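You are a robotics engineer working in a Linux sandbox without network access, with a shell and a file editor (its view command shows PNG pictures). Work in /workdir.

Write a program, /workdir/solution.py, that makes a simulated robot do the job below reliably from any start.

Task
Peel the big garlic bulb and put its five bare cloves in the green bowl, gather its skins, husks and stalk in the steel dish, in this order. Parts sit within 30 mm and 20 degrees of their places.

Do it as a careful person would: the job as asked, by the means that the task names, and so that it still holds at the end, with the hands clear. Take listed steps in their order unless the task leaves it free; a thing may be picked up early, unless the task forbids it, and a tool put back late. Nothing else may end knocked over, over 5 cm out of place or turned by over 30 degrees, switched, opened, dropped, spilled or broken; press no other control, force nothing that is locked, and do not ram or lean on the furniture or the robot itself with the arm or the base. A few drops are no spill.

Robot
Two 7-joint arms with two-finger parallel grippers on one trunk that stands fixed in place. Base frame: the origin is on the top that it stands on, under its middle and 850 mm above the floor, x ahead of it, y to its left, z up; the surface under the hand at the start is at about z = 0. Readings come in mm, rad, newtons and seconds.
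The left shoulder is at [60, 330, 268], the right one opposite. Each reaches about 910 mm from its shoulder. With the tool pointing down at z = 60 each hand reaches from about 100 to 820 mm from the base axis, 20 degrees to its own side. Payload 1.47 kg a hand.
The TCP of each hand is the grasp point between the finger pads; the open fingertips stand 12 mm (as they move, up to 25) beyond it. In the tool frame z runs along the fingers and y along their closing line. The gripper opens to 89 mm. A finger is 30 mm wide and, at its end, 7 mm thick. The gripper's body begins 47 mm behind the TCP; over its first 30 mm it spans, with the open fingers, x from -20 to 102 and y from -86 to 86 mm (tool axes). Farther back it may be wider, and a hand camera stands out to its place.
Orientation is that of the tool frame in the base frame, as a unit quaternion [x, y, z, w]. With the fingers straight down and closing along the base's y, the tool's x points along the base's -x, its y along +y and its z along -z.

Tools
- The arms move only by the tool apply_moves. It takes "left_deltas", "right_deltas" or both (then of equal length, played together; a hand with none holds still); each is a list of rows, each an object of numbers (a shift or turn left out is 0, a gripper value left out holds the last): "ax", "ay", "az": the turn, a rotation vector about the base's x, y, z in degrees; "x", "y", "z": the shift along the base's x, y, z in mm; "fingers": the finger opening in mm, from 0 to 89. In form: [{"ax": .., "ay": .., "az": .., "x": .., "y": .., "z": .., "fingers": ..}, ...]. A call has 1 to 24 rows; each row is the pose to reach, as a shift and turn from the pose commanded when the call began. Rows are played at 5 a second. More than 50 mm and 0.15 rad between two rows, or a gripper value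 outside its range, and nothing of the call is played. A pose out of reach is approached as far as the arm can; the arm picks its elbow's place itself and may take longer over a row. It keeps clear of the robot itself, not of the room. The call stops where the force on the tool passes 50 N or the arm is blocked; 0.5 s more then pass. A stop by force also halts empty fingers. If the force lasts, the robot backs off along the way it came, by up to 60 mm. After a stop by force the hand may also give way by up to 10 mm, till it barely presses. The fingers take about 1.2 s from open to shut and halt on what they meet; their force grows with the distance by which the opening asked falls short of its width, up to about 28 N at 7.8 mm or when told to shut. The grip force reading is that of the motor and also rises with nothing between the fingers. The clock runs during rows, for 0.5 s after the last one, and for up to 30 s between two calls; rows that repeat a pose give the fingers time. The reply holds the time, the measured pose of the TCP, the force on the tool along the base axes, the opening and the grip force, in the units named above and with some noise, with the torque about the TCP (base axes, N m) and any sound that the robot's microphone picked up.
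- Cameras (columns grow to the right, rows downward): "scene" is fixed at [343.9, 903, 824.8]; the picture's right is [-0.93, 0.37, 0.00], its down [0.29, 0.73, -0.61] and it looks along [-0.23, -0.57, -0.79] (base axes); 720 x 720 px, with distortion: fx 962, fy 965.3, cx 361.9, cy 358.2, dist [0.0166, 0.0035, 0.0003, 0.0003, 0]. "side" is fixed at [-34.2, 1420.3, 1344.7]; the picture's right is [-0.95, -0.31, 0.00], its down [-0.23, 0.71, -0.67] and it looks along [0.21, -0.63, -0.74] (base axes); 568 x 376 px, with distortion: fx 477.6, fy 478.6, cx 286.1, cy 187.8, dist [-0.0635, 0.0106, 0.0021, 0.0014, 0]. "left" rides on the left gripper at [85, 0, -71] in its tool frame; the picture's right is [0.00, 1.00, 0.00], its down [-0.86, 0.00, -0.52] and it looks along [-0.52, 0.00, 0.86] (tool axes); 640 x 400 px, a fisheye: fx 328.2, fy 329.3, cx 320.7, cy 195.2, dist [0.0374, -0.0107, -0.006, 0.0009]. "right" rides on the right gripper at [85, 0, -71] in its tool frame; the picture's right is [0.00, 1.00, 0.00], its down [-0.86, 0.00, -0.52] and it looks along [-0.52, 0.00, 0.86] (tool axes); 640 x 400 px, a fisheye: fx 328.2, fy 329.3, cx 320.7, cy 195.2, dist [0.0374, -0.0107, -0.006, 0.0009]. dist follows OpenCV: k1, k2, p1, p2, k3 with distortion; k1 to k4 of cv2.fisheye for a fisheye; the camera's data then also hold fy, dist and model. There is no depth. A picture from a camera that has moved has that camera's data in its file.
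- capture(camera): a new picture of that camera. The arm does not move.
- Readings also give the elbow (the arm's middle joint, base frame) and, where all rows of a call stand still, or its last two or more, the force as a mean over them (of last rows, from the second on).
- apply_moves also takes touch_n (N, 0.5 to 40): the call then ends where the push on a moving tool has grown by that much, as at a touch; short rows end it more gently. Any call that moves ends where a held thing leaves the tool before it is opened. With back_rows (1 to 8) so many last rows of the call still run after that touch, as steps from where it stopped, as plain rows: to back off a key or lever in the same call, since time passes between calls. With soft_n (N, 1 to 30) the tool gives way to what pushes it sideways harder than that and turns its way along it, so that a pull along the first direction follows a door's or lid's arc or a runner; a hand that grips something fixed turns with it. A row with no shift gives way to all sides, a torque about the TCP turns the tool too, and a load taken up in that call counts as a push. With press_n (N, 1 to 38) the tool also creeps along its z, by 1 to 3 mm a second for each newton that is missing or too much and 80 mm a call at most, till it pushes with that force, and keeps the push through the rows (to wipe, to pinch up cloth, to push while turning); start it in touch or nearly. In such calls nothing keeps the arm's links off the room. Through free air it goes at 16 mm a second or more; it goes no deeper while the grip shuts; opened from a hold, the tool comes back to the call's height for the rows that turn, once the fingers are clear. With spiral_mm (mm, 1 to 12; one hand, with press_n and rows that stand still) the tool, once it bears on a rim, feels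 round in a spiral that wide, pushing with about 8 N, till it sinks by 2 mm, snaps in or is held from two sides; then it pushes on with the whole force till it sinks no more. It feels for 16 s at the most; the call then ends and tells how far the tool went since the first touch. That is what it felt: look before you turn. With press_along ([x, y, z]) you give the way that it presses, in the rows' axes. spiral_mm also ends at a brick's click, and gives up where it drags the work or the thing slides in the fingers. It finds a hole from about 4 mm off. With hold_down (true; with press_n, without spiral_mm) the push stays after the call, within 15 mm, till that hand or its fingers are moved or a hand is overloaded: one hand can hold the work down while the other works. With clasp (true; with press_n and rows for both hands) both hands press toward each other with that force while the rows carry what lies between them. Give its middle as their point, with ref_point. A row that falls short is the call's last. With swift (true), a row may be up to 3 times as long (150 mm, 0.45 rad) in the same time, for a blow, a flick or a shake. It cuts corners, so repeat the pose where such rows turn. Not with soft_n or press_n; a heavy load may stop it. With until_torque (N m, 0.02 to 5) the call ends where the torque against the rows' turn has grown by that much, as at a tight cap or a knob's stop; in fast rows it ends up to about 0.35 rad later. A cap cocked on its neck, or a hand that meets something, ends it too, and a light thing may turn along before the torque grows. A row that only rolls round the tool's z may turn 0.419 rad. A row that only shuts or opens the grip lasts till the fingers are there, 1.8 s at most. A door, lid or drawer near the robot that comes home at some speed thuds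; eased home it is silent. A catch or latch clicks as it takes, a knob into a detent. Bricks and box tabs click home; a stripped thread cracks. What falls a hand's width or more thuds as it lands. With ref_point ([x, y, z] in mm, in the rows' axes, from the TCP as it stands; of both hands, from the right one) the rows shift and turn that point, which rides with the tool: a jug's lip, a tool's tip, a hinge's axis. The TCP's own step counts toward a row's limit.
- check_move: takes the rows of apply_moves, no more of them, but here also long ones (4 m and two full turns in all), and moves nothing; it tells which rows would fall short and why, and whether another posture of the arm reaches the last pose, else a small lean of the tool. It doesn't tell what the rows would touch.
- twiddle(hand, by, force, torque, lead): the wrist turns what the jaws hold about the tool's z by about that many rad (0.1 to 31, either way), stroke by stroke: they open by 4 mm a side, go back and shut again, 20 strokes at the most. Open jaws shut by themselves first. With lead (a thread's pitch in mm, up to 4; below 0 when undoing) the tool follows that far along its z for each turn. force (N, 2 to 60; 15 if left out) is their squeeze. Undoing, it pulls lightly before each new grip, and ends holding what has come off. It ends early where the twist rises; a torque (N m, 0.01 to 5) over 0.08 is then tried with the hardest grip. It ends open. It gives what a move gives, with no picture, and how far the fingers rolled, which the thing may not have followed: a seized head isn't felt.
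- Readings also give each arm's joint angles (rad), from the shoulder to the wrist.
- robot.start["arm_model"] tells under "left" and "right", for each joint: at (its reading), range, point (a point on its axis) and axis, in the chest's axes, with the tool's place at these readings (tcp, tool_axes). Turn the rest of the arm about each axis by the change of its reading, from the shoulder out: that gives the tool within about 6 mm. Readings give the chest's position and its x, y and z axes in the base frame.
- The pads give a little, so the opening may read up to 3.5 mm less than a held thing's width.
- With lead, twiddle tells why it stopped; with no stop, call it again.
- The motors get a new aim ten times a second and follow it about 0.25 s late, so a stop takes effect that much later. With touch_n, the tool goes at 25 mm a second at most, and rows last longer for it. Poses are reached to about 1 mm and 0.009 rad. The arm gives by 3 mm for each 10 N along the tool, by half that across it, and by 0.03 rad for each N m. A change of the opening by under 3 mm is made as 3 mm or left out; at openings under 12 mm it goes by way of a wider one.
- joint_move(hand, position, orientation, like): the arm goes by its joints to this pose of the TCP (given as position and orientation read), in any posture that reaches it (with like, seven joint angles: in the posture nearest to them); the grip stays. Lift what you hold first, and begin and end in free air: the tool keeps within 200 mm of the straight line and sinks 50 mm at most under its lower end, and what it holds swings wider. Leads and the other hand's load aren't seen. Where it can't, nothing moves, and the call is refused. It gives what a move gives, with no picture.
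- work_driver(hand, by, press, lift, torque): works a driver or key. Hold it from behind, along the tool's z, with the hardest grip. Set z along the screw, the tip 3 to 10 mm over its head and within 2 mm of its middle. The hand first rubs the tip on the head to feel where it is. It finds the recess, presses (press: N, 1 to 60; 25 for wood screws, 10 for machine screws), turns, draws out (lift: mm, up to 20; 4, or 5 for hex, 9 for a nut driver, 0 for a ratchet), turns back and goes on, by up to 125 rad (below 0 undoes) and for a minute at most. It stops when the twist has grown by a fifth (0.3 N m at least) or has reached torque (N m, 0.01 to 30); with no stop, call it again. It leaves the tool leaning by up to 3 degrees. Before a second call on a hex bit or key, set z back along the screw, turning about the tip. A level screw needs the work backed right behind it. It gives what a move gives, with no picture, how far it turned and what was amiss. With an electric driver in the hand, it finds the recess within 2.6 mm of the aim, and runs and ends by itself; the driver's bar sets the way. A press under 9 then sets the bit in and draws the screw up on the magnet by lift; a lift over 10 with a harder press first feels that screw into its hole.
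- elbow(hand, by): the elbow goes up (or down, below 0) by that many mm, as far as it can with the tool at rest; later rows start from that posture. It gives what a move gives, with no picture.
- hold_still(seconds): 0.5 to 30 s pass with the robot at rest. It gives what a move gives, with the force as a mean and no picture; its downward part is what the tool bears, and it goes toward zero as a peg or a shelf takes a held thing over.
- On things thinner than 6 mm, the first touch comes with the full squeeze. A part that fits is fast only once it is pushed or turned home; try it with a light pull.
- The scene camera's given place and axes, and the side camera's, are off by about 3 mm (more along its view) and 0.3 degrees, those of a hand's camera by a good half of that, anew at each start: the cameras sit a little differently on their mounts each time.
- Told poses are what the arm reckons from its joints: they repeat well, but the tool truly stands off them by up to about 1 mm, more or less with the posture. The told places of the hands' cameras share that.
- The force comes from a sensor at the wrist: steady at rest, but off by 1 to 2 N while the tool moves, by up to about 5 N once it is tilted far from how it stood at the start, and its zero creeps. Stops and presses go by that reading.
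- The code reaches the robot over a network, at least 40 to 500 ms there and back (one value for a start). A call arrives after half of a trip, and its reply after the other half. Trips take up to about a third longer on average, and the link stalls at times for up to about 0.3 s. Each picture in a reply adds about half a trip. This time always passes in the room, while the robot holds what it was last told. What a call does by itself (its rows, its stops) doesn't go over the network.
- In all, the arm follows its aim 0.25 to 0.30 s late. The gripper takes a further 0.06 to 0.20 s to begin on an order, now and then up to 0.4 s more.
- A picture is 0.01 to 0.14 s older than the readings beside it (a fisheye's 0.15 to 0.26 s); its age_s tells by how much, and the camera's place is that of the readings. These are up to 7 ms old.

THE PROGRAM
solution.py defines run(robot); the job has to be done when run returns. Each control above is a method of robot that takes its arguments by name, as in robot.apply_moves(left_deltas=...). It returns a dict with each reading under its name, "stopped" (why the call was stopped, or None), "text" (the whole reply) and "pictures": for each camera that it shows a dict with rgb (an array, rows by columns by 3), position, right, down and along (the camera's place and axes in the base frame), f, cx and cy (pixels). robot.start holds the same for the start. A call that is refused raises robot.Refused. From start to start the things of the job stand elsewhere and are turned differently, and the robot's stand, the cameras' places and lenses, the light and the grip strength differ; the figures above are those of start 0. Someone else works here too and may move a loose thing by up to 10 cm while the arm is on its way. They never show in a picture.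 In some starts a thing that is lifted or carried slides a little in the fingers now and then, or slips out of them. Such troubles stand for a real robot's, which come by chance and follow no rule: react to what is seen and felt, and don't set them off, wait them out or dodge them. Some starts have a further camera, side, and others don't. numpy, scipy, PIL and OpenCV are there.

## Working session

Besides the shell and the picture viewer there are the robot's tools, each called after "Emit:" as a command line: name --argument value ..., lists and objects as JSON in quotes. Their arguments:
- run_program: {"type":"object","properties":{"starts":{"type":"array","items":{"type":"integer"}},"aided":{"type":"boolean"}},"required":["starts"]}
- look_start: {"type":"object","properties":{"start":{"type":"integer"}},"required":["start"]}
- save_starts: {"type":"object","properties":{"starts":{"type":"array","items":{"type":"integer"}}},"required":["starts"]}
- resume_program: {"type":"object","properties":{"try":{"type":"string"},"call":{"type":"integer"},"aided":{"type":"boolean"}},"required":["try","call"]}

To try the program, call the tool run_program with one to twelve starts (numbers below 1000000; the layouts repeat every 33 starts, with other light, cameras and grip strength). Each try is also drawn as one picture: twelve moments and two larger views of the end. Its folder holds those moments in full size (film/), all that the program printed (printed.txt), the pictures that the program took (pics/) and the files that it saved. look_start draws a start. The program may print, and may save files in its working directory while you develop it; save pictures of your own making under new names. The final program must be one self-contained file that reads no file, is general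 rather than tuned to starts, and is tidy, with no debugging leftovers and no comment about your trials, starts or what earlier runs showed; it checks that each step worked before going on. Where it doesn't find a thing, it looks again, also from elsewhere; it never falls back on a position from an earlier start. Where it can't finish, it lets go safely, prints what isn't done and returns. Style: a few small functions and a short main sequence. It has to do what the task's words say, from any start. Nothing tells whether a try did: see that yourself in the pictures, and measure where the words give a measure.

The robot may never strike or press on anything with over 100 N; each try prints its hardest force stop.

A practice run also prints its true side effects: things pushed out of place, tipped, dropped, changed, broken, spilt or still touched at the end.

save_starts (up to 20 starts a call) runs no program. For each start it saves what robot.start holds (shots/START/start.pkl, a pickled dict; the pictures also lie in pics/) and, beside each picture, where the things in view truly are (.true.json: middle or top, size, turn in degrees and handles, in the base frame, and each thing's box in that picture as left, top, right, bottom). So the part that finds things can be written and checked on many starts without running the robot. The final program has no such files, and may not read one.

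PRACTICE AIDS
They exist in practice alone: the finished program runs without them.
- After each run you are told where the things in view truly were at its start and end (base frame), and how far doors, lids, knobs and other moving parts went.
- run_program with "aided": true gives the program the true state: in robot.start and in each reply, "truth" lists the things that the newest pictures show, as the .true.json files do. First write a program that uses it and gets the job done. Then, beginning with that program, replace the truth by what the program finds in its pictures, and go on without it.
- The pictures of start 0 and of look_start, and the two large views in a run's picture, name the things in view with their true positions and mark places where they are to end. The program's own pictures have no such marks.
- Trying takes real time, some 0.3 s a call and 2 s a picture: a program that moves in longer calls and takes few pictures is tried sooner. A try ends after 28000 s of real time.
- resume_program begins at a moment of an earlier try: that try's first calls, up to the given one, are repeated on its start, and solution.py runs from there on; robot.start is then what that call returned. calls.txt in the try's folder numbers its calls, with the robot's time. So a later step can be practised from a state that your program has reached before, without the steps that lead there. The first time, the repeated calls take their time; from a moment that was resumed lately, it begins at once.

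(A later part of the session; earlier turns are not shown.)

```bash
cd /workdir; cat src/g_main.py src/e_room.py
```

```text
# ---------------------------------------------------------------- gathering

DISH_SPOTS = [(-45, 0, 0), (45, 0, 0), (0, -35, 0), (0, 35, 0), (-50, 35, 0), (50, -35, 0), (50, 35, 0), (-10, -10, 0)]


def choose_grasp(counter, arm, piece, failed):
    """The opening and the pose to grip a lying piece from above: where it is narrowest, the fingertips just over
    the counter or the board, and not closing along a direction that has just failed. In a tight place the pads'
    edges will do."""
    def grasp(side):
        closing = arm.bearing(piece.place) + side + 90
        spread = (piece.points - piece.place) @ heading(closing)
        opening = min(np.ptp(spread) + 20, 89)
        goal = arm.over(piece.place + heading(closing) * (spread.min() + spread.max()) / 2, side)
        hand = carry(goal, np.vstack([hand_points(opening), hand_points(18)]))
        on_board = (apart(hand[hand[:, 2] < BOARD_HEIGHT, None], counter.wood) < 5).any()
        lift = 1.5 + BOARD_HEIGHT * on_board - hand[:, 2].min()
        tried = any(abs(wrap(closing - angle, 180)) < 20 for angle in failed[-2:])
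        return (tried, lift / 4 + spread.std()), opening, pose(lift * Z) @ goal

    grasps = sorted(map(grasp, range(-150, 151, 15)), key=lambda grasp: grasp[0])[:14 if piece.kind == "clove" else 8]
    choices = ((opening, goal @ pose(offset * X)) for offset in (0, 7, -7) for _, opening, goal in grasps)
    return counter.clearest(((carry(goal, hand_points(opening)), (opening, goal)) for opening, goal in choices), piece)


def pick_up(arm, opening, goal):
    arm.grip(opening)
    arm.travel(pose(35 * Z) @ goal)
    landed = arm.line(goal, step=5, touch_n=3) or arm.aim[2, 3] < goal[2, 3] + 10 and arm.shift(2 * Z, rest=1)
    DEV['t'] = 'pick %s %s open %.0f clear %.0f z %.1f' % (DEV['kind'], arm.name, opening, DEV['gap'], arm.measured()[2, 3])  #DEV
    if landed and arm.grip(0) and arm.shift(20 * Z, step=8, rest=1) and arm.holds():
        log(DEV['t'], 'gap', arm.gap())  #DEV
        arm.shift(40 * Z)
        return True
    log(DEV['t'], 'FAILED gap', arm.gap(), heard())  #DEV
    arm.grip(opening)
    arm.shift(40 * Z)
    return False


def release(arm, goal):
    """Let the held piece down to that pose and go up again. Returns where it left the fingers, or None if it clings."""
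    arm.travel(pose(35 * Z) @ goal)
    if arm.holds():
        arm.line(goal, step=5, touch_n=2)
    place = arm.read("position") if arm.holds() else arm.lost_at
    log('   put', arm.holds(), DEV['gap'], arm.measured()[:3, 3], arm.readings['clock'])  #DEV
    arm.grip(arm.gap() + 14)
    arm.shift(60 * Z)
    return None if arm.grip(0) else place


def put_in(counter, arm, kind):
    """Release the held piece in its vessel, just above what is already there."""
    vessel = VESSELS[kind]
    counter.locate(arm, vessel)
    number = sum(counter.gathered[other] for other in VESSELS if VESSELS[other] == vessel)
    spot = np.array(DISH_SPOTS[number % len(DISH_SPOTS)]) if vessel == "dish" else 12 * heading(144 * number)
    points = np.vstack([hand_points(arm.gap() + 14), block((-RADII[kind] - 12, -10, 0), (RADII[kind] + 12, 10, 22))])
    goals = (arm.over(carry(counter.poses[vessel], share * spot + 45 * Z), side)
             for share in (1, 0.6, 0) for side in (0, 30, -30, 60, -60, 90, -90, 130, -130))
    return release(arm, counter.clearest((carry(goal, points), goal) for goal in goals))


def put_down(counter, arm, kind):
    """Release the held piece on a free spot of the counter that the other arm reaches."""
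    spots = counter.spots(kind, arm, arm.read("position"),
                          lambda spot: all(hand.distance(spot) < FAR - 40 for hand in counter.arms))
    goals = (arm.over(spot + 4 * Z, side) for spot in spots for side in (0, 90, -90))
    return release(arm, counter.clearest((carry(goal, hand_points(arm.gap() + 14)), goal) for goal in goals))


def pluck(counter, arm):
    """Take a piece that clings to a finger with the other hand, which reaches in between the fingers.
    Returns the hand that has it now."""
    other = counter.other(arm)
    offered = pose(counter.meeting_place() + 20 * Z) @ turn(-45 * arm.side * X) @ downward(0 * Z, 90 * arm.side)
    across = pose(carry(offered, 8 * Z)) @ turn(-45 * other.side * X) @ downward(12 * Z, 0)
    arm.grip(max(arm.gap(), 26) + 20)
    arm.travel(offered)
    other.grip(56)
    other.travel(across @ pose(-70 * Z))
    other.line(across, step=8, rest=1, touch_n=4)
    DEV['tag'] = 'pluck'; arm.look(); other.look()  #DEV
    other.grip(0)
    for back in (35, 50, 70):
        arm.line(offered @ pose(-back * Z), step=4)
    other.travel(across @ pose(-70 * Z))
    empty, full = (other, arm) if arm.grip(0) else (arm, other)
    log('   pluck', arm.gap(), other.gap(), heard())  #DEV
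    empty.park()
    return full


def deliver(counter, arm, kind):
    """Take the held piece to its vessel, or to where the other arm can do that. Returns where it left the fingers."""
    for _ in range(5):
        if not arm.holds():
            return arm.lost_at
        place = (put_in if arm.distance(counter.place(VESSELS[kind])) < FAR else put_down)(counter, arm, kind)
        if place is not None:
            return place
        arm = pluck(counter, arm)
    raise GiveUp(f"a {kind} clings to a finger")


def fetch(counter, wanted):
    """Pick a piece up from the counter and deliver it."""
    kind, arm = wanted.kind, counter.free_arm(wanted.place, counter.place(VESSELS[wanted.kind]))
    piece = counter.look_for(arm, wanted)
    if piece is None:
        return
    DEV['kind'] = kind  #DEV
    opening, goal = choose_grasp(counter, arm, piece, wanted.failed)
    counter.loose = [other for other in counter.loose if other is not piece]
    if pick_up(arm, opening, goal):
        counter.note(kind, deliver(counter, arm, kind))
    else:
        counter.loose.append(piece._replace(failed=(*wanted.failed, azimuth(goal[:3, 1]))))


def gather(counter, kinds):
    """Fetch all pieces of these kinds, till a survey shows none left; comb the counter for any that may be astray."""
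    def lying():
        return [piece for piece in counter.loose if piece.kind in kinds
                and len(piece.failed) < (12 if counter.missing(piece.kind) else 0 if counter.remote(piece) else 2)]

    def rank(piece):
        return counter.remote(piece), piece.kind != "clove", len(piece.failed), kinds.index(piece.kind)

    for _ in range(6):
        for _ in range(25):
            if lying():
                fetch(counter, min(lying(), key=rank))
        counter.take_stock()
        if not lying() and (counter.unsure or any(map(counter.missing, kinds))):
            counter.comb(max(reversed(kinds), key=counter.missing), lying)
        if not lying():
            return


def let_go(counter, arm):
    """Set down whatever the hand holds, and get it out of the way."""
    with suppress(GiveUp):
        if arm.holds():
            spot = counter.spots("bulb", arm, arm.read("position"))[0]
            arm.travel(arm.over(spot + 120 * Z))
            arm.line(arm.over(spot + 3 * Z), step=5, touch_n=2)
            arm.grip(arm.gap() + 20)
        arm.park()


def run(robot):
    readings = dict(robot.start)
    counter = Counter([Arm(robot, name, readings) for name in ("left", "right")])
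    try:
        about = counter.strays(counter.search("bulb", "bowl", "dish"), WHOLE)
        counter.foreign = [piece for piece in about if apart(piece.place, counter.place("bulb")) > 60]
        log('foreign', [(p.kind, np.round(p.place[:2]).tolist()) for p in counter.foreign])  #DEV
        bulb = take_bulb(counter)
        bulb.regrip(103)
        bulb.calibrate()
        strip(bulb, "skin", pull_off)
        strip(bulb, "husk", pull_off)
        bulb.regrip(82)
        bulb.sight(0, PINCHES["skin"])
        strip(bulb, "clove", press_off)
        lay_stalk(bulb)
        gather(counter, ["clove"])
        gather(counter, ["clove", "skin", "husk", "stalk"])
        log('DONE', readings['clock'], 'elbow', DEV['elbow'])  #DEV
    except GiveUp as reason:
        log('GIVEUP', reason, readings['clock'])  #DEV
        print(f"Not done: {reason}.")
        for arm in sorted(counter.arms, key=Arm.holds):
            let_go(counter, arm)
    for kind in filter(counter.missing, COUNTS):
        print(f"Not known to be in the {VESSELS[kind]}: {counter.missing(kind)} {kind}(s).")
# ---------------------------------------------------------------- the counter and the room on it

FINDERS = {"bulb": find_bulb, "bowl": find_bowl, "dish": find_dish}
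COUNTS = {"clove": 5, "skin": 2, "husk": 5, "stalk": 1}
VESSELS = {"clove": "bowl", "skin": "dish", "husk": "dish", "stalk": "dish"}
HEIGHTS = {"bowl": BOWL_HEIGHT, "dish": DISH_HEIGHT}
RADII = {"clove": 20, "skin": 33, "husk": 25, "stalk": 44, "bulb": 32}
VANTAGES = ([(350, 400, 330), (350, 130, 330)], [(290, 560, 380), (370, 260, 400)], [(220, 620, 300), (330, 60, 280)])
WHOLE = patch(np.array([260, 0, 0]), 330, 760)


def block(low, high):
    return np.mgrid[tuple(slice(a, b, 1j * ((b - a) // 10 + 2)) for a, b in zip(low, high))].reshape(3, -1).T


def hand_points(opening):
    """Points that fill the fingers, the gripper's body and its camera, in the tool's frame."""
    half, tip = opening / 2, tip_reach(opening)
    finger = np.vstack([block((-15, half, tip - 11), (15, half + 7, tip)),
                        block((-15, half, -22), (15, half + 14, tip - 11)),
                        block((-15, half, -47), (15, half + 45, -22))])
    return np.vstack([finger, finger * (1, -1, 1), block((-22, -52, -125), (22, 52, -47)),
                      block((-56, -30, -122), (-32, 30, -85)), block((22, -22, -102), (108, 22, -68))])


def disc(centre, radius):
    return patch(centre, radius, radius)[ring(0, radius)]


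def apart(a, b):
    return np.linalg.norm((a - b)[..., :2], axis=-1)


def alike(a, b, within=25):
    return a.kind == b.kind and apart(a.place, b.place) < within


def views_over(arm, place):
    """Look at a place from above, from one side after another or from as near to that as the arm gets.
    Yields the views so far, from the second on."""
    views = []
    for side in (60, -60, -150, 150):
        with suppress(GiveUp):
            arm.travel(aloft(arm.over(place * (X + Y), side) @ pose(-175 * Z)))
        views.append(arm.look())
        if len(views) > 1:
            yield views


class Counter:
    """What stands and lies on the counter."""

    def __init__(self, arms):
        self.arms = arms
        self.poses, self.boards, self.loose, self.foreign = {}, [], [], []
        self.wood = np.zeros((0, 3))
        self.gathered, self.unsure = dict.fromkeys(VESSELS, 0), False

    def place(self, name):
        return self.poses[name][:3, 3]

    def nearest(self, place):
        return min(self.arms, key=lambda arm: arm.distance(place))

    def other(self, arm):
        return self.arms[arm is self.arms[0]]

    def free_arm(self, place, toward=None):
        """The arm nearest to a place, with the other one out of its way. Where both reach it well, the one
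        nearest to where the thing is to go."""
        shared = toward is not None and all(NEAR < arm.distance(place) < FAR for arm in self.arms)
        arm, other = sorted(self.arms, key=lambda arm: arm.distance(toward if shared else place))
        other.park()
        return arm

    def survey(self, vantages):
        views = []
        for arm in sorted(self.arms, key=lambda arm: -arm.side * arm.aim[1, 3]):
            arm.park()
        for arm in self.arms:
            for x, y, z in vantages:
                arm.travel(downward([x, y * arm.side, z], 0) @ turn(5 * Y))
                views.append(arm.look())
            arm.park()
        return views

    def search(self, *names):
        """Find these things anywhere, from other vantages if need be. Returns the views that showed them."""
        DEV['tag'] = 'survey'  #DEV
        for vantages in VANTAGES:
            views = self.survey(vantages)
            found = {name: FINDERS[name](views, WHOLE) for name in names}
            log('search', {k: None if v is None else np.round(v[:2, 3]).tolist() for k, v in found.items()})  #DEV
            if all(frame is not None for frame in found.values()):
                self.poses.update(found)
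                return views
        raise GiveUp("the " + " and the ".join(name for name in names if found[name] is None) + " can't be seen")

    def locate(self, arm, name):
        """Find a thing again from right above, following it if it has been moved. Returns the views."""
        for _ in range(4):
            DEV['tag'] = name  #DEV
            last = self.place(name)
            for views in views_over(arm, last):
                found = FINDERS[name](views, patch(last, 240, 240))
                dev_found(name, found, last)  #DEV
                if found is not None:
                    self.poses[name] = found
                    break
            else:
                self.search(name)
            if found is not None and apart(found[:3, 3], last) < 25:
                return views
        raise GiveUp(f"the {name} doesn't stay in one place")

    def outside(self, name, points):
        """How far points lie outside the rim of the bowl or the dish."""
        if name == "bowl":
            return apart(points, self.place(name)) - BOWL_RADIUS
        return dish_distance(carry(np.linalg.inv(self.poses[name]), points))

    def meeting_place(self):
        """A place in the air where both hands can work, as far from the vessels as need be."""
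        places = [np.array([350.0, y, 112]) for y in sorted(range(-100, 101, 20), key=abs)]
        return max(places, key=lambda place: min(self.outside("bowl", place), self.outside("dish", place), 90))

    def spots(self, kind, arm, toward, usable=lambda spot: True):
        """Places where that arm can put such a thing down: the roomy ones first, and of those the nearest to a point.
        Places from which it would take both arms to get it to its vessel count as less roomy."""
        spots = np.array([(x, y, 0.0) for y in range(-480, 481, 10) for x in range(160, 401, 10)])
        spots = spots[np.argsort(apart(spots, np.array(toward)))]
        reach = [apart(spots, other.base) > NEAR + 30 for other in self.arms] + [apart(spots, arm.base) < FAR - 20]
        spots = np.array(list(filter(usable, spots[np.all(reach, axis=0)])))
        room = [self.outside(name, spots) - 22 for name in HEIGHTS]
        room += [apart(spots, board) - BOARD_RADIUS for board in self.boards]
        room += [apart(spots, piece.place) - RADII[piece.kind] for piece in self.loose + self.foreign]
        room = np.minimum(np.min(room, axis=0) - RADII[kind], 18)
        if kind in VESSELS:
            room -= 15 * (apart(spots, self.nearest(self.place(VESSELS[kind])).base) > FAR - 20)
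        return spots[np.argsort(-room, kind="stable")][:max((room > 0).sum(), 50)]

    def clearest(self, choices, target=None):
        """Of (points, answer) pairs, the first answer whose points keep well clear of everything, else the best.
        A piece to be gripped is no obstacle, nor is the board that it may lie on."""
        rims = {name: patch(self.place(name), 130, 130) for name in HEIGHTS}
        things = [(rims[name][abs(self.outside(name, rims[name])) < 1], HEIGHTS[name]) for name in HEIGHTS]
        things += [(disc(board, BOARD_RADIUS), BOARD_HEIGHT) for board in self.boards if target is None]
        things += [(piece.points, 28) for piece in self.loose + self.foreign if piece is not target]
        tree = spatial.cKDTree(np.vstack([points + z * Z for points, height in things for z in range(height, 0, -10)]))
        best = -np.inf, None
        for points, answer in choices:
            low = points[points[:, 2] < 90]
            gap = min(tree.query(low, distance_upper_bound=20)[0].min(initial=20),
                      (FRONT + 135 - points[:, 0].max()) / 2,
                      *(apart(points, arm.base).min() - 80 for arm in self.arms))
            best = max(best, (gap, answer), key=lambda pair: pair[0])
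            if gap > 10:
                break
        DEV['gap'] = best[0]  #DEV
        if best[1] is None:
            raise GiveUp("there is no room within reach")
        return best[1]

    def note(self, kind, place, origin=None):
        """A piece has left the fingers over that place. If that was high over its vessel, it may have missed it."""
        if self.outside(VESSELS[kind], place) < -15:
            self.gathered[kind] += 1
            self.unsure |= place[2] > BOWL_HEIGHT + 25
        else:
            self.loose.append(Piece(kind, place * (X + Y), disc(place, RADII[kind] // 2 * 2), origin))

    def missing(self, kind):
        return max(COUNTS[kind] - self.gathered[kind], 0)

    def remote(self, piece):
        """Whether it lies away from the work, where other things are kept."""
        return abs(piece.place[1]) > 505 and min(self.outside(name, piece.place) for name in HEIGHTS) > 80

    def record(self, seen):
        """Note pieces that have been seen, in place of those that were thought to lie there."""
        seen = [new._replace(failed=next((old.failed for old in self.loose if alike(old, new)), ())) for new in seen]
        self.loose = [old for old in self.loose if not any(alike(old, new) for new in seen)] + seen

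    def hides(self, view, grid):
        """The places of a grid that the vessels hide from that view."""
        sight = (view.origin - grid) / view.origin[2]
        return np.any([self.outside(name, grid + share * HEIGHTS[name] * sight) < 0
                       for name in HEIGHTS for share in (0, 0.5, 1)], 0)

    def strays(self, views, grid):
        """The pieces that the views show outside the vessels and that were not there at the start."""
        return [piece for piece in find_pieces(views, grid, [self.hides(view, grid) for view in views])
                if 0 < piece.place[0] < 480 and self.nearest(piece.place).distance(piece.place) > 80
                and apart(piece.place, 0) > 130 and all(apart(piece.place, other.place) > 30 for other in self.foreign)]

    def look_for(self, arm, wanted):
        """Look closely where a piece should lie and note what lies about. Returns it, if it is there."""
        DEV['tag'] = 'piece'  #DEV
        grid = patch(wanted.place, 140, 140)
        self.loose = [piece for piece in self.loose if apart(piece.place, wanted.place) > 30]
        for views in views_over(arm, wanted.place):
            seen = self.strays(views, grid)
            seen.sort(key=lambda piece: (piece.kind != wanted.kind, apart(piece.place, wanted.place)))
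            if seen and alike(seen[0], wanted, 30):
                dev_pieces(wanted, seen)  #DEV
                self.record(seen[1:] + [whole_skin(views, seen[0].place) if wanted.kind == "skin" else seen[0]])
                self.wood = grid[ndimage.binary_opening(plan(views, grid + BOARD_HEIGHT * Z, wooden) > 0.4, ring(0, 6))]
                return self.loose[-1]
            self.record(seen)
        dev_pieces(wanted, seen)  #DEV
        return None

    def take_stock(self):
        """Survey the counter, and look closely at whatever lies there unaccounted for."""
        DEV['tag'] = 'stock'  #DEV
        views = self.survey(VANTAGES[0])
        for name in HEIGHTS:
            found = FINDERS[name](views, patch(self.place(name), 240, 240))
            if found is None or apart(found[:3, 3], self.place(name)) > 25:
                log('   stock: vessel', name, None if found is None else found[:2, 3])  #DEV
                self.locate(self.free_arm(self.place(name)), name)
        for piece in (piece for some in (views, views[:2], views[2:]) for piece in self.strays(some, WHOLE)):
            if not self.remote(piece) and not any(alike(piece, other) for other in self.loose):
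                self.look_for(self.free_arm(piece.place), piece)
        log('stock', [(p.kind, np.round(p.place[:2]).tolist()) for p in self.loose], self.gathered)  #DEV

    def comb(self, kind, found):
        """Look closely all over the counter, from that kind's vessel outward, till something is found."""
        vessel = self.place(VESSELS[kind])
        places = [np.array([x, y, 0.0]) for x in (190, 370) for y in range(-450, 451, 180)]
        places.sort(key=lambda place: (self.nearest(place) is not self.nearest(vessel), apart(place, vessel)))
        for place in places:
            self.look_for(self.free_arm(place), Piece(kind, place, None))
            if found():
                return
        self.unsure = False
```

```bash
cd /workdir; cat dev/fl.sh; cut -c1-230 runs/121_start6648/log.txt | grep -v "^   fit" | head -150
```

```text
#!/bin/bash
# short log of full runs: only what is unusual
for d in runs/$1*; do echo == $d; grep -v "fit\|^regrip\|^search\|^bulb\|^foreign \[\]" $d/log.txt | sed -e 's/  */ /g' -e 's/ -\?0\.[0-6]\( -\?0\.[0-6]\)\{7\}/ free/' | grep -v "^ put True [12][0-9]\|^ lay.* [12][0-9][.0-9]* True\|^pick.*clear [12][0-9] z 2[5-7].. gap\|^ look [0-9]* \([a-z]*\) \[[^]]*\] \1 \[[^]]*\] \[[^]]*\] ( *\1 [0-9]*)$\|free.* True up s. h. c.$\|^inspect.*\[\]$\|^clove.*gap [12][0-9] .*pop <pop> [0-9.]*$" | sed -e 's/CLAMP g[0-9.]* \[[^]]*\]/CL/' -e 's/ up s. h. c.//' -e 's/\.0\b//g' | cut -c1-${2:-170}; done
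search {'bulb': [176.0, -10.0], 'bowl': [278.0, -202.0], 'dish': [238.0, 202.0]}
foreign []
   locate bulb [166.0, -14.0] 0.2 last [176.0, -10.0] true [169.0, -16.0]
bulb [167.7, -15.2] -75.0 true ([169.0, -16.0, 52.0], -73.0)
regrip 66.9 [379.6, -90.1, -7.7] 15.08
skin 0  | g18.4<pop> v-0.4 -0.0 0.1 -0.5 -0.6 0.7 0.4 1.1<snap> f0.0 B o AGAIN  up s2 h5 c0
skin 0  | g18.8<pop> v0.7 -0.0 0.1 0.1 0.1 0.1 0.3 0.2 0.0 True  up s2 h5 c0
   lay skin [400.0, 480.0] 20.0 True 48.4 159.2
skin 180  | g18.8<pop> v-0.0 0.2 0.3 0.1 0.2 0.1 0.1 0.1 0.2 True  up s1 h5 c0
   lay skin [370.0, 400.0] 20.0 True 48.5 200.5
inspect skin [(0, 0.91), (180, 0.77)] []
husk 162  | g8.8<pop> v-0.1 0.1 0.1 0.1 0.1 0.1 0.2 0.1 0.2 cream 0.00 purple 0.28 True  up s0 h5 c4
   lay husk [400.0, 330.0] 12.74 True 30.2 252.1
husk 90  | g8.8<pop> v0.1 0.1 0.1 1.1 f0.0 B o CLAMP g29.6 [0.3 0.2 0.2] <snap> o AGAIN  up s0 h4 c4
husk 90  | g8.8<pop> v0.6 -0.2 -0.3 0.5 0.8 f0.0 B o CLAMP g29.6 [0.5 0.1 0.6] <snap> o AGAIN  up s0 h4 c3
husk 90  | g8.8<pop> v-0.0 -0.0 0.1 0.2 1.0 f0.0 B o CLAMP g29.6 [ 0.3  0.2 -0.3] <snap> o AGAIN  up s0 h4 c4
husk 90  | g8.8<pop> v0.4 0.2 0.2 0.2 0.4 0.3 0.3 0.3 0.2 cream 0.00 purple 0.75 True  up s0 h4 c5
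  STOP left 408.3 stopped (left hand): the held thing left the tool; the commanded pose is now the measured 
   lay husk [400.0, 220.0] 11.65 False 46.0 413.5
husk 18  | g8.8<thud> v-0.8 0.1 1.2 f0.3 B o CLAMP g30.0 [0.8 0.1 1.8]  o<pop> AGAIN  up s0 h3 c5
husk 18  | g8.8 v-0.1 -0.1 -0.0 0.0 0.0 -0.1 -0.0 -0.0 -0.0 cream 0.50 purple 0.33 [ 0. -0.  0.]<pop, pop, thud> [0.2 0.2 0. ] [0.1 0.6 4.8] [-0.  -0.2  2.3] B o CLAMP g28.4 [ 0.3  0.8 -1.4] <snap> o<thud> AGAIN  up s0 h3 c4
husk 18  | g0.0 v0.1 False  up s0 h2 c3
husk 306  | g8.8 v0.2 0.1 0.2 1.3 f-0.2 B o CLAMP g31.2 [-0.1 -0.3 -0.3]  o AGAIN  up s0 h2 c3
husk 306  | g8.4<pop, pop, thud> v0.1 0.4 0.4 0.4 0.4 0.3 0.6 0.4 0.3 cream 0.00 purple 0.23 True  up s0 h1 c3
   lay husk [400.0, 220.0] 11.65 True 27.9 599.0
husk 234  | g0.0 v-0.1 False  up s0 h0 c3
inspect husk [(162, 0.0), (90, 0.0), (18, 0.0), (306, 0.0), (234, 0.0)] []
regrip 656.9 [380.1, -90.0, -10.6] 13.1
clove 18 at [380. 160.] gap 10 touch -3.0 off -1 J[ 0.2  0.5 -1.8] 0.2 2.3 4.5 4.5pop <pop> 700.3
clove 90 at [ 380. -300.] gap 13 touch -3.5 off 1 J[ 0.   1.2 -0.7] -0.1 0.0 0.8 5.6 6.6 8.7  723.3
clove 162 at [400. 100.] gap 12 touch -1.8 off 1 J[-0.   0.7  0.8] 1.4 3.6 5.0 7.0 -1.1pop <pop> 745.8
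clove 234 at [390. -40.] gap 11 touch -3.8 off -0 J[0.1 0.8 1.9] -0.2 2.0 5.3 5.5 8.2 10.1 <pop> 768.6
clove 306 at [ 400. -360.] gap 16 touch -3.0 off -10 J[0.1 1.2 2.9] 3.1 5.7 7.8 9.1 10.5  793.7
inspect clove [(18, 0.0), (90, 0.0), (162, 0.0), (234, 0.0), (306, 0.0)] []
stalk at [300.0, -50.0] gap 13.84 way 99.4 touch -1.61
  look 72 clove [380.0, 160.0] clove [-17, -19] [392, 21, 18] (clove 7)
pick clove right open 42 clear 17 z 26.5 gap 25.2
   locate bowl [278.0, -202.0] 0.86 last [278.0, -202.0] true [274.0, -206.0]
   put True 13.26 [299.3, -197.3, 67.1] 882.8
  look 78 clove [380.0, -300.0] 
  look 80 clove [390.0, -40.0] clove [8, -18] [404, 21, 19] (clove 1)
pick clove right open 43 clear 12 z 26.7 gap 23.6
   locate bowl [278.0, -202.0] 0.85 last [278.0, -202.0] true [274.0, -206.0]
   put True 13.78 [277.5, -189.5, 68.0] 940.4
  look 86 clove [400.0, -360.0] 
  look 88 clove [394.0, 83.0] clove [0, -2] [344, 19, 18] (clove 3)
pick clove right open 41 clear 15 z 26.7 gap 21.2
   locate bowl [278.0, -202.0] 0.84 last [278.0, -202.0] true [274.0, -206.0]
   put True 13.64 [291.1, -208.6, 67.8] 1001.7
  look 92 clove [338.0, 68.0] clove [0, 0] [352, 19, 17] (clove 2)
pick clove right open 41 clear 12 z 43.3 FAILED gap 40.0 
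  look 94 clove [274.0, 25.0] clove [-1, -1] [500, 23, 21] (clove 3)
pick clove right open 44 clear 11 z 26.2 gap 27.6
   locate bowl [278.0, -202.0] 0.76 last [278.0, -202.0] true [274.0, -206.0]
   put True 13.32 [290.7, -185.1, 67.6] 1058.8
  look 98 clove [336.0, 68.0] clove [1, 0] [340, 20, 16] (clove 1)
pick clove right open 40 clear 7 z 43.7 FAILED gap 40.0 
  look 100 clove [337.0, 68.0] clove [0, 0] [340, 20, 16] (clove 1)
pick clove right open 39 clear 13 z 43.1 FAILED gap 38.0 
  look 102 clove [337.0, 68.0] clove [0, 0] [356, 20, 17] (clove 1)
pick clove right open 40 clear 13 z 42.4 FAILED gap 40.8 
  look 104 clove [337.0, 68.0] clove [0, 0] [352, 20, 17] (clove 1)
pick clove right open 39 clear 6 z 43.4 FAILED gap 38.8 
  look 106 clove [337.0, 68.0] clove [0, 1] [344, 21, 16] (clove 1)
pick clove right open 39 clear 13 z 43.2 FAILED gap 38.8 
  look 108 clove [337.0, 68.0] clove [1, 0] [328, 20, 15] (clove 2)
pick clove right open 39 clear 12 z 43.4 FAILED gap 38.8 
  look 110 clove [338.0, 68.0] clove [0, 0] [344, 20, 16] (clove 2)
pick clove right open 39 clear 7 z 44.4 FAILED gap 38.8 
  look 112 clove [338.0, 68.0] clove [0, 0] [336, 19, 16] (clove 1)
pick clove right open 39 clear 12 z 42.6 FAILED gap 38.8 
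  look 114 clove [337.0, 68.0] clove [0, 0] [348, 20, 16] (clove 1)
pick clove right open 40 clear 12 z 42.6 FAILED gap 38.8 
  look 116 clove [337.0, 68.0] clove [0, 1] [336, 21, 15] (clove 1)
pick clove right open 39 clear 7 z 43.7 FAILED gap 38.8 
  look 118 clove [337.0, 68.0] clove [0, 0] [340, 20, 16] (clove 1)
pick clove right open 39 clear 13 z 43.0 FAILED gap 38.8 
  look 124 husk [325.0, 55.0] husk [-3, 1] [500, 24, 20] ( husk 13); clove [11, 13] [236, 22, 10] (clove 0)
  look 128 skin [105.0, 84.0] 
stock [('skin', [400.0, 480.0]), ('skin', [370.0, 400.0]), ('husk', [400.0, 330.0]), ('husk', [349.0, 16.0]), ('husk', [346.0, 17.0]), ('husk', [412.0, 222.0]), ('stalk', [295.0, -55.0]), ('husk', [397.0, -7.0]), ('clove', [336.0,
  look 130 clove [336.0, 68.0] clove [1, 0] [328, 19, 16] (clove 1)
pick clove right open 38 clear 14 z 41.6 FAILED gap 38.4 
  look 132 clove [337.0, 68.0] clove [0, 1] [340, 21, 15] (clove 2)
pick clove right open 38 clear 15 z 43.7 FAILED gap 38.8 
  look 134 clove [337.0, 69.0] clove [0, 0] [344, 20, 16] (clove 2)
pick clove right open 39 clear 13 z 42.6 FAILED gap 38.8 
  look 136 clove [337.0, 69.0] clove [0, 0] [328, 20, 16] (clove 2)
pick clove right open 38 clear 7 z 43.4 FAILED gap 38.8 
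  look 138 clove [337.0, 69.0] clove [0, 0] [332, 20, 16] (clove 2)
pick clove right open 38 clear 13 z 41.9 FAILED gap 38.8 
  look 140 clove [337.0, 69.0] clove [0, 0] [332, 20, 15] (clove 2)
pick clove right open 38 clear 15 z 43.3 FAILED gap 38.8 
  look 142 clove [337.0, 69.0] clove [0, 0] [320, 20, 15] (clove 2)
pick clove right open 37 clear 14 z 43.6 FAILED gap 36.4 
  look 144 clove [338.0, 69.0] clove [0, 0] [324, 20, 15] (clove 2)
  STOP right 1479.8 stopped in row 4 (right hand): the held thing left the tool; the commanded pose is now the
pick clove right open 38 clear 13 z 34.5 FAILED gap 0.0 
  look 146 clove [338.0, 69.0] clove [6, 4] [232, 21, 10] (clove 3)
pick clove right open 32 clear 14 z 42.8 FAILED gap 32.0 
  look 148 clove [344.0, 73.0] clove [0, -1] [248, 22, 11] (clove 3)
pick clove right open 33 clear 13 z 42.7 FAILED gap 32.0 
  look 150 clove [344.0, 72.0] clove [0, 0] [216, 19, 10] (clove 4)
pick clove right open 34 clear 6 z 43.2 FAILED gap 34.8 
  look 152 clove [345.0, 72.0] clove [0, 0] [220, 19, 10] (clove 4); husk [-12, -11] [452, 48, 14] (clove 12)
pick clove right open 41 clear 3 z 26.7 gap 27.2
   locate bowl [278.0, -202.0] 0.79 last [278.0, -202.0] true [274.0, -206.0]
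   put True 14.13 [277.9, -203.7, 67.6] 1575.2
  look 162 skin [105.0, 87.0] 
stock [('skin', [400.0, 480.0]), ('skin', [370.0, 400.0]), ('husk', [400.0, 330.0]), ('husk', [349.0, 16.0]), ('husk', [346.0, 17.0]), ('husk', [412.0, 222.0]), ('stalk', [295.0, -55.0]), ('husk', [333.0, 62.0]), ('husk', [400.0, 
  look 164 skin [400.0, 480.0] skin [1, 6] [1540, 43, 37] ( skin 4)
pick skin left open 64 clear 10 z 25.9 gap 32.4
   put True 11.08 [230.9, 149.1, 67.8] 1668.0
  look 168 skin [370.0, 405.0] skin [-1, 1] [1564, 43, 36] ( skin 6)
pick skin left open 70 clear 16 z 26.2 gap 43.6
   put True 11.89 [257.5, 239.0, 67.3] 1711.6
  look 172 husk [400.0, 330.0] husk [7, 1] [964, 47, 24] ( husk 9)
pick husk left open 57 clear 20 z 26.7 gap 29.2
   put True 18.24 [265.2, 188.3, 67.7] 1756.3
  look 178 husk [349.0, 16.0] 
  look 180 husk [412.0, 222.0] husk [-4, 2] [896, 45, 23] ( husk 8)
pick husk left open 49 clear 20 z 26.4 gap 30.0
   put True 15.93 [210.1, 202.3, 67.7] 1817.3
  look 186 husk [333.0, 62.0] 
  look 188 husk [397.0, -7.0] husk [1, 0] [968, 43, 25] ( husk 12)
pick husk left open 53 clear 20 z 26.4 gap 24.8
   put True 20.0 [215.3, 169.1, 68.1] 1878.0
  look 192 stalk [293.0, -54.0] stalk [-1, -1] [620, 92, 7] (stalk 5)
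pick stalk left open 38 clear 20 z 26.5 gap 9.6
   put True 10.11 [273.6, 219.1, 67.3] 1918.0
  look 202 clove [181.0, 36.0] 
stock [] {'clove': 5, 'skin': 2, 'husk': 3, 'stalk': 1}
  look 206 husk [190.0, 270.0] 
  look 210 husk [190.0, 90.0] 
  look 214 husk [370.0, 270.0] 
  look 218 husk [370.0, 90.0] 
  look 222 husk [190.0, 450.0] 
  look 226 husk [370.0, 450.0] 
  look 230 husk [190.0, -90.0] 
  look 234 husk [370.0, -90.0] 
  look 238 husk [190.0, -270.0] 
  look 242 husk [370.0, -270.0] 
  look 246 husk [190.0, -450.0] 
  look 250 husk [370.0, -450.0] 
DONE 2173.2 elbow (-82, [345.0, -321.0, 300.0], [-0.0, -0.0, -1.0])
```

```bash
cd /workdir; cat src/b_bulb.py src/c_fit.py src/d_find.py; cat dev/zs.py dev/vw.py
```

```text
# ---------------------------------------------------------------- the bulb's shape and pose
# Its frame has z along the stalk and a skin's tab toward x; z = 0 is the counter while it stands on its board.

ROOT = 8
ANGLES = {"skin": (0, 180), "husk": (162, 90, 18, 306, 234), "clove": (18, 90, 162, 234, 306)}


def surface(rows, arc=None):
    """Dense points along rows of (radius, height): swept through an arc, or flat with a half width a row."""
    rows = np.array(rows, float)
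    run = np.r_[0, np.cumsum(np.linalg.norm(np.diff(rows[:, :2], axis=0), axis=1))]
    points = []
    for radius, height, *half in interpolate.pchip_interpolate(run, rows, np.arange(0, run[-1], 0.45)):
        if arc:
            angles = np.radians(arc) * np.linspace(-0.5, 0.5, int(np.radians(arc) * radius / 0.45) + 2)
            points += [(radius * np.cos(a), radius * np.sin(a), height) for a in angles]
        else:
            points += [(radius, y, height) for y in np.linspace(-half[0], half[0], int(half[0] / 0.22))]
    return np.array(points)


BODIES = {
    "stalk": surface([(9, 9), (8.8, 12), (4, 12.2), (4.6, 40), (5.3, 70), (5.5, 96)], 360),
    "clove": surface([(8.4, 13.1), (17.8, 14.6), (23, 18.1), (25.3, 21.9), (24, 27), (14.5, 34.3), (4.7, 40)], 70),
    "husk": surface([(8.9, 12.2), (16.6, 12.9), (24.7, 17.1), (26.9, 21.9), (24.8, 29.2), (13.4, 36.4), (7, 41)], 70),
    "skin": surface([(8.9, 10.7), (15.8, 11.3), (24.4, 14.8), (28.8, 20.7), (27.2, 29.2), (16.3, 38.4),
                     (15, 43.5)], 178),
}
TABS = {
    "husk": surface([(7, 41, 4), (6.3, 47.9, 3.9), (7.9, 54.9, 3.9), (12.3, 60.6, 4.3), (16.3, 63.7, 4.2)]),
    "skin": surface([(15, 43.8, 10.8), (20.4, 47.8, 9.7), (30.4, 53.7, 8.3)]),
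}


def bulb_points(left):
    """The surface points of the stalk and of the pieces left on it, given as their angles by kind."""
    parts = [(kind, angle) for kind in left for angle in left[kind] if kind != "clove" or angle not in left["husk"]]
    return np.vstack([BODIES["stalk"]] + [carry(turn(angle * Z), shapes[kind])
                                          for kind, angle in parts for shapes in (BODIES, TABS) if kind in shapes])


def behind_fingers(view, hand, points):
    """Which points the shut fingers of that hand hide."""
    eye, ends = carry(np.linalg.inv(hand), view.origin), carry(np.linalg.inv(hand), points)
    hidden = np.zeros(len(points), bool)
    for box in ([(-16, -13, 0), (16, 13, 26)], [(-16, -20, -60), (16, 20, 15)]):
        cuts = (np.array(box)[:, None] - eye) / (ends - eye + 1e-9)
        hidden |= cuts.min(0).max(1) < np.minimum(cuts.max(0).min(1), 1)
    return hidden


def draw(view, points):
    """A picture of the points, 1.5 pixels a cell: the nearest one's number (or -1) and its distance."""
    cells = np.round(view.project(points) / 1.5).astype(int)
    cells -= cells.min(0) - 3
    distance = np.linalg.norm(points - view.origin, axis=1)
    order = np.argsort(-distance)
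    nearest = np.full(cells.max(0)[::-1] + 4, -1)
    nearest[cells[order, 1], cells[order, 0]] = order
    return nearest, np.where(nearest < 0, distance.max() + 10, distance[nearest]).astype(np.float32)


def outline(view, points):
    """The numbers of the points on an outline, and its outward direction in the picture."""
    nearest, depth = draw(view, points)
    rows, columns = np.nonzero(cv2.dilate(depth, np.uint8([[0, 1, 0], [1, 1, 1], [0, 1, 0]])) - depth > 6)
    near = np.mgrid[-3:4, -3:4].reshape(2, -1)
    beyond = depth[rows[:, None] + near[0], columns[:, None] + near[1]] - depth[rows, columns, None] > 5
    outward = (beyond * np.exp(-(near ** 2).sum(0) / 5)) @ near[::-1].T
    size = np.linalg.norm(outward, axis=1)
    keep = size > 2
    return nearest[rows, columns][keep], outward[keep] / size[keep, None]


def edge_offsets(view, pixels, outward, spread):
    """How far outward of each pixel an edge lies, within about that spread, and how clear it is."""
    steps = np.linspace(-2.5, 2.5, 21) * spread
    at = (pixels[:, None] + steps[:, None] * outward[:, None]).astype(np.float32)
    slopes = [cv2.remap(slope, at, None, cv2.INTER_LINEAR) for slope in view.slopes]
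    across = np.linalg.norm(slopes[0] * outward[:, None, :1] + slopes[1] * outward[:, None, 1:], axis=2)
    weight = across ** 3 * np.exp(-0.5 * (steps / spread) ** 2) + 1e-12
    offset = weight @ steps / weight.sum(1)
    scatter = weight @ steps ** 2 / weight.sum(1) - offset ** 2
    strength = weight.max(1) ** (1 / 3)
    return offset, np.minimum(strength / 0.25, 1) ** 2 / (1 + scatter)


def fit_outlines(shots, points, place, doubts, spreads=(5, 4, 3, 2, 1.5, 1.2)):
    """The unknowns that lay the points' outlines on the pictures' edges, and the share of clear edges.

    A shot is (view, the holding hand's pose or None). place(unknowns, shot) gives the bulb's pose as seen
    there, and doubts tells how far from zero each unknown may be.
    """
    unknowns = np.zeros(len(doubts))
    for spread in spreads:
        marks = []
        for view, hand in shots:
            placed = carry(place(unknowns, (view, hand)), points)
            numbers, outward = outline(view, placed)
            if hand is not None:
                seen = ~behind_fingers(view, hand, placed[numbers])
                numbers, outward = numbers[seen], outward[seen]
            marks.append((points[numbers], outward))
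        for _ in range(3):
            slopes, misses, clear = [], [], []
            for shot, (marked, outward) in zip(shots, marks):
                pixels, *nudged = (shot[0].project(carry(place(unknowns + nudge, shot), marked))
                                   for nudge in np.vstack([0 * doubts, 0.01 * np.eye(len(doubts))]))
                offset, weight = edge_offsets(shot[0], pixels + 0.6 * outward, outward, spread)
                slopes.append((np.sum((nudged - pixels) * outward, axis=2) / 0.01 * weight ** 0.5).T)
                misses.append(offset * weight ** 0.5)
                clear.append(weight * np.exp(-offset ** 2))
            slopes, misses, prior = np.vstack(slopes), np.concatenate(misses), np.diag(10 / doubts ** 2)
            unknowns += np.linalg.solve(slopes.T @ slopes + prior, slopes.T @ misses - prior @ unknowns)
    return unknowns, np.concatenate(clear).mean()
# ---------------------------------------------------------------- finding things on the counter

CELL = 2.0
BOWL_RADIUS, BOWL_HEIGHT = 76, 68
DISH_HALF, DISH_HEIGHT = np.array([100.0, 85.0]), 60
BOARD_RADIUS, BOARD_HEIGHT = 72, 8
LEAST_AREAS = {"clove": 200, "skin": 500, "husk": 450, "stalk": 280}
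# A piece's points are its plan, origin is its angle on the bulb, failed lists the closing directions that missed it.
Piece = namedtuple("Piece", "kind place points origin failed", defaults=[None, ()])


def patch(centre, half_x, half_y):
    """A grid of points on the counter."""
    grid = np.mgrid[-half_x:half_x + 1:CELL, -half_y:half_y + 1:CELL, 0:1]
    return np.moveaxis(grid[..., 0], 0, -1) + centre * (X + Y)


def ramp(value, low, high):
    return np.clip((value - low) / (high - low), 0, 1)


def tints(logs):
    """Brightness, and how much red and blue there is beside green; all as logarithms."""
    return logs.mean(-1), logs[..., 0] - logs[..., 1], logs[..., 2] - logs[..., 1]


def green(logs):
    level, red, blue = tints(logs)
    return ramp(-red, 0.1, 0.18) * ramp(-blue, 0.03, 0.1) * ramp(level, 3.5, 3.9)


def purple(logs):
    level, red, blue = tints(logs)
    return ramp(red, 0.04, 0.14) * ramp(blue, -0.12, -0.04) * ramp(blue - red, 0.25, 0.1) * ramp(level, 3.5, 3.9)


def pale(logs):
    level, red, _ = tints(logs)
    return ramp(level, 4.2, 4.5) * ramp(abs(red), 0.2, 0.13)


def grey(logs):
    level, red, _ = tints(logs)
    return ramp(level, 3.9, 4.2) * ramp(abs(red), 0.13, 0.07)


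def yellow(logs):
    return ramp(-tints(logs)[2], 0.13, 0.19)


def cream(logs):
    return pale(logs) * ramp(-tints(logs)[2], 0.1, 0.17)


def wooden(logs):
    _, red, blue = tints(logs)
    return ramp(red, 0.1, 0.18) * ramp(red - blue, 0.35, 0.5)


def plan(views, points, measure, hidden=False):
    """The measure of the colours at these points, as a mean over the views that show them."""
    maps = np.where(hidden, np.nan, [measure(view.colours(points)) for view in views])
    return (np.nansum(maps, 0) / np.maximum(np.isfinite(maps).sum(0), 1)).astype(np.float32)


def mean_over(image, shape):
    return cv2.filter2D(image.astype(np.float32), -1, np.float32(shape / shape.sum()), borderType=cv2.BORDER_CONSTANT)


def ring(inner, outer):
    reach = np.linalg.norm(patch(0, outer, outer), axis=-1)
    return (reach >= inner) & (reach <= outer)


def best_place(grid, score, least):
    index = np.unravel_index(score.argmax(), score.shape)
    DEV['score'] = score[index]  #DEV
    return pose(grid[index]) if score[index] > least else None


def find_bowl(views, grid):
    greens = plan(views, grid + BOWL_HEIGHT * Z, green)
    return best_place(grid, mean_over(greens, ring(0, BOWL_RADIUS)) - mean_over(greens, ring(BOWL_RADIUS, 96)), 0.35)


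def find_bulb(views, grid):
    """A pale round body with purple tabs over it, on a wooden board."""
    body, tabs = plan(views, grid + 28 * Z, pale), plan(views, grid + 55 * Z, purple)
    round_ = mean_over(np.maximum(body, tabs), ring(0, 28)) - mean_over(body, ring(36, 50))
    return best_place(grid, round_ * np.minimum(mean_over(tabs, ring(0, 16)), 0.25), 0.05)


def dish_distance(points):
    """How far points lie outside the dish's rim, in its own frame."""
    over = abs(points[..., :2]) - (DISH_HALF - 20)
    return np.linalg.norm(np.maximum(over, 0), axis=-1) + np.minimum(over.max(-1), 0) - 20


def edge_runs(logs):
    """Edge strength as a complex number whose angle is twice the edge's."""
    level = cv2.GaussianBlur(logs.mean(-1), (0, 0), 0.8)
    slope = cv2.Sobel(level, -1, 0, 1) / 8 + 1j * cv2.Sobel(level, -1, 1, 0) / 8
    return slope ** 2 * (abs(slope) ** 2 + 0.05 ** 2) ** -1


def find_dish(views, grid):
    """The pose at which the dish's rim lies on edges along all four of its sides."""
    runs = [plan(views, grid + DISH_HEIGHT * Z, lambda logs: part(edge_runs(logs))) for part in (np.real, np.imag)]
    scores = {}
    for angle in range(0, 180, 5):
        local = carry(turn(-angle * Z), patch(0, 130, 130))
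        rim = np.exp(-(dish_distance(local) / 3) ** 2)
        along = runs[0] * np.cos(np.radians(2 * angle)) + runs[1] * np.sin(np.radians(2 * angle))
        straight = abs(local[..., :2]) < DISH_HALF - 20
        sides = [(1 - 2 * axis) * mean_over(along, rim * (sign * local[..., axis] > 0) * straight[..., 1 - axis])
                 for axis in (0, 1) for sign in (1, -1)]
        scores[angle] = (np.mean(sides, 0) + np.min(sides, 0)) / 2
    angle = max(scores, key=lambda angle: scores[angle].max())
    place = best_place(grid, scores[angle], 0.17)
    return None if place is None else place @ turn(angle * Z)


def bright(view, grid):
    """How far the colours there stand out from the dark counter, without being the board's or the bowl's.
    Yellow counts extra, for a clove's shaded side."""
    logs = view.colours(grid)
    counter = min(view.counter_level, np.nanmedian(np.append(logs[..., 0], view.counter_level)))
    return ramp(logs[..., 0] + 0.4 * yellow(logs) - counter, 0.3, 0.8) * (1 - wooden(logs)) * (1 - green(logs))


def blobs(mask, seen, thickness):
    """The mask's parts that lie wholly in the seen region; parts with several cores that thick are split up."""
    labels, count = ndimage.label(ndimage.binary_opening(mask, np.ones((2, 2))))
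    areas = np.bincount(labels.ravel()) * CELL ** 2
    for number in np.setdiff1d(range(1, count + 1), labels[~ndimage.binary_erosion(seen, iterations=2)]):
        if 200 < areas[number] < 5000:
            blob = labels == number
            cores = ndimage.label(ndimage.distance_transform_edt(blob) * CELL > thickness / 2, np.ones((3, 3)))[0]
            owner = cores[tuple(ndimage.distance_transform_edt(cores == 0, return_indices=True)[1])]
            yield from (blob & (owner == core) for core in np.unique(owner[blob]))


def is_glare(votes, faintest, blob):
    """Glare has no sharp outline: in its faintest view it is little brighter than its surroundings in their darkest."""
    around = abs(ndimage.distance_transform_edt(~blob) * CELL - 9) < 3
    DEV['glare'] = [round(float(x), 2) for x in (faintest[blob].mean(), np.nan_to_num(votes[:, around], nan=1).mean(1).min())]  #DEV
    return faintest[blob].mean() - np.nan_to_num(votes[:, around], nan=1).mean(1).min() < 0.56


def find_pieces(views, grid, hidden):
    """The loose parts of the garlic: purple husks, and what is bright in all views: cream cloves, pale skins, stalk."""
    votes = np.array([bright(view, grid + 10 * Z) for view in views])
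    seen = np.isfinite(votes).sum(0) > 1
    shown = np.where(hidden, np.nan, votes)
    faintest = np.fmin.reduce(shown) * (np.isfinite(shown).sum(0) > 1)
    husks = ndimage.binary_closing(plan(views, grid + 7 * Z, purple, hidden) > 0.35, ring(0, 4))
    solid = (faintest > 0.5) & ~ndimage.binary_dilation(husks, ring(0, 4))
    creamy = mean_over(solid * (plan(views, grid + 10 * Z, yellow, hidden) - 0.5), ring(0, 8)) > 0
    pieces = []
    for sort, mask, thickness in (("husk", husks, 18), ("clove", solid & creamy, 13), ("skin", solid & ~creamy, 22)):
        for blob in blobs(mask, seen, thickness):
            points = grid[blob]
            width, length = np.sqrt(12 * np.linalg.eigvalsh(np.cov(points[:, :2].T)))
            kind = "stalk" if sort == "skin" and length > max(4 * width, 45) else sort
            DEV['glare'] = []  #DEV
            if len(points) * CELL ** 2 > LEAST_AREAS[kind] and (kind == "husk" or not is_glare(votes, faintest, blob)):
                belly = np.average(points, 0, ndimage.distance_transform_edt(blob)[blob] ** (4 * (kind == "husk")))
                pieces.append(Piece(kind, belly, points))
                DEV.setdefault('feats', {})[tuple(belly)] = [int(len(points) * CELL ** 2), int(length), int(width), round(float(plan(views, points[None] + 10 * Z, yellow).mean()), 2)] + DEV['glare'] + [np.linalg.norm(belly - points.mean(0))]  #DEV
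    return pieces


def whole_skin(views, place):
    """The skin that lies near a place, shaded parts included: of its ways to rest, the one that fits the views best."""
    def cover(view, brightness, points):
        shadow = view.origin + (points + place - view.origin) * view.origin[2] / (view.origin[2] - points[:, 2:])
        silhouette = np.histogram2d(*(shadow - place)[:, :2].T, bins=np.arange(-71, 72, CELL))[0] > 0
        return cv2.filter2D(brightness, -1, np.float32(silhouette), borderType=cv2.BORDER_CONSTANT)

    grid, shell = patch(place, 70, 70), np.vstack([BODIES["skin"], TABS["skin"]])[::3]
    maps = [np.float32(np.nan_to_num(bright(view, grid) - 0.6)) for view in views]
    near, fits = np.linalg.norm(grid - place, axis=-1) < 28, []
    for pitch, angle in product((88, 27, -90, -160), range(0, 360, 10)):
        points = carry(turn(angle * Z) @ turn(pitch * Y), shell - shell.mean(0))
        score = sum(cover(*pair, points - points[:, 2].min() * Z) for pair in zip(views, maps))[near]
        fits.append((score.max(), grid[near][score.argmax()], points[::9] * (X + Y)))
    DEV['fits'] = [round(float(max(f[0] for f in fits[36 * k:36 * k + 36]))) for k in range(4)]  #DEV
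    _, middle, points = max(fits, key=lambda fit: fit[0])
    return Piece("skin", middle, middle + points)


def bulb_pose(views, rough):
    """The pose of the standing bulb: its place from its outline, its turn from where it shows grey and purple."""
    def likeness(view, angle):
        placed = carry(frame @ turn(angle * Z), points)
        shown = draw(view, placed)[0]
        shown = shown[shown >= 0]
        logs = view.colours(placed[None, shown])[0]
        return np.nansum(np.where(shown < len(husks), purple(logs), grey(logs)) - 0.5)

    husks, skins = (np.vstack([carry(turn(angle * Z), shapes[kind][::2])
                               for angle in ANGLES[kind] for shapes in (BODIES, TABS)]) for kind in ("husk", "skin"))
    points = np.vstack([husks, skins, BODIES["stalk"]])
    body = np.vstack([BODIES["stalk"], BODIES["skin"], BODIES["skin"] * (-1, -1, 1)])
    shift, _ = fit_outlines([(view, None) for view in views], body, lambda shift, shot: pose([*shift, 0]) @ rough,
                            np.full(2, 6.0), (7, 5, 3, 2, 1.5))
    frame = pose([*shift, 0]) @ rough
    angle = max(range(0, 360, 3), key=lambda angle: sum(likeness(view, angle) for view in views))
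    return frame @ turn(angle * Z)


# zs.py run n1,n2,... [half] [cols] : zoom on the stalk's true place (or given x,y,z)
exec(open('/workdir/dev/vw.py').read())
run=glob.glob('/workdir/runs/'+sys.argv[1]+'*')[0]; half=float(sys.argv[3]) if len(sys.argv)>3 else 45; cols=int(sys.argv[4]) if len(sys.argv)>4 else 4
ims=[]
for n in sys.argv[2].split(','):
    d=loadv(run+'/v/%03d.pkl'%int(n))
    if len(sys.argv)>5: p=np.array(eval(sys.argv[5]),float)
    else:
        e=d['extra']; p=carry(d[e['holder']]@e['hold'],35*Z) if isinstance(e,dict) else np.array([t for t in d['truth'] if 'stalk' in t['name']][0]['centre'],float)
    im=zoom(d['view'],p,half,300).copy(); cv2.putText(im,n+' '+d['tag'],(4,16),0,0.5,(255,255,0),1); ims.append(im)
sheet(ims,cols)
import sys,pickle,glob,numpy as np,cv2
exec(open('/workdir/src/a_base.py').read())
def loadv(f):
    d=pickle.load(open(f,'rb')); r=d['read']; d['view']=View(d['pic'],type('A',(),dict(name=d['arm'],camera_offset=d.get('off',np.zeros(3)),gap=lambda s:r[d['arm']+'_finger_gap']))())
    for h in('left','right'): d[h]=pose(r[h+'_position'],Rotation.from_quat(r[h+'_orientation']).as_matrix())
    return d
def zoom(v,p,half=40,px=400):
    z=unit(p-v.origin); x=unit(np.cross(v.axes[1],z)); y=np.cross(z,x); g=np.linspace(-half,half,px)
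    P=p+g[None,:,None]*x+g[:,None,None]*y
    return cv2.remap(v.rgb,v.project(P).astype(np.float32),None,cv2.INTER_CUBIC)
def sheet(ims,cols,name='out/m.png'):
    ims=list(ims)
    while len(ims)%cols: ims.append(np.zeros_like(ims[0]))
    cv2.imwrite('/workdir/'+name,np.vstack([np.hstack(ims[i:i+cols]) for i in range(0,len(ims),cols)])[...,::-1])
```

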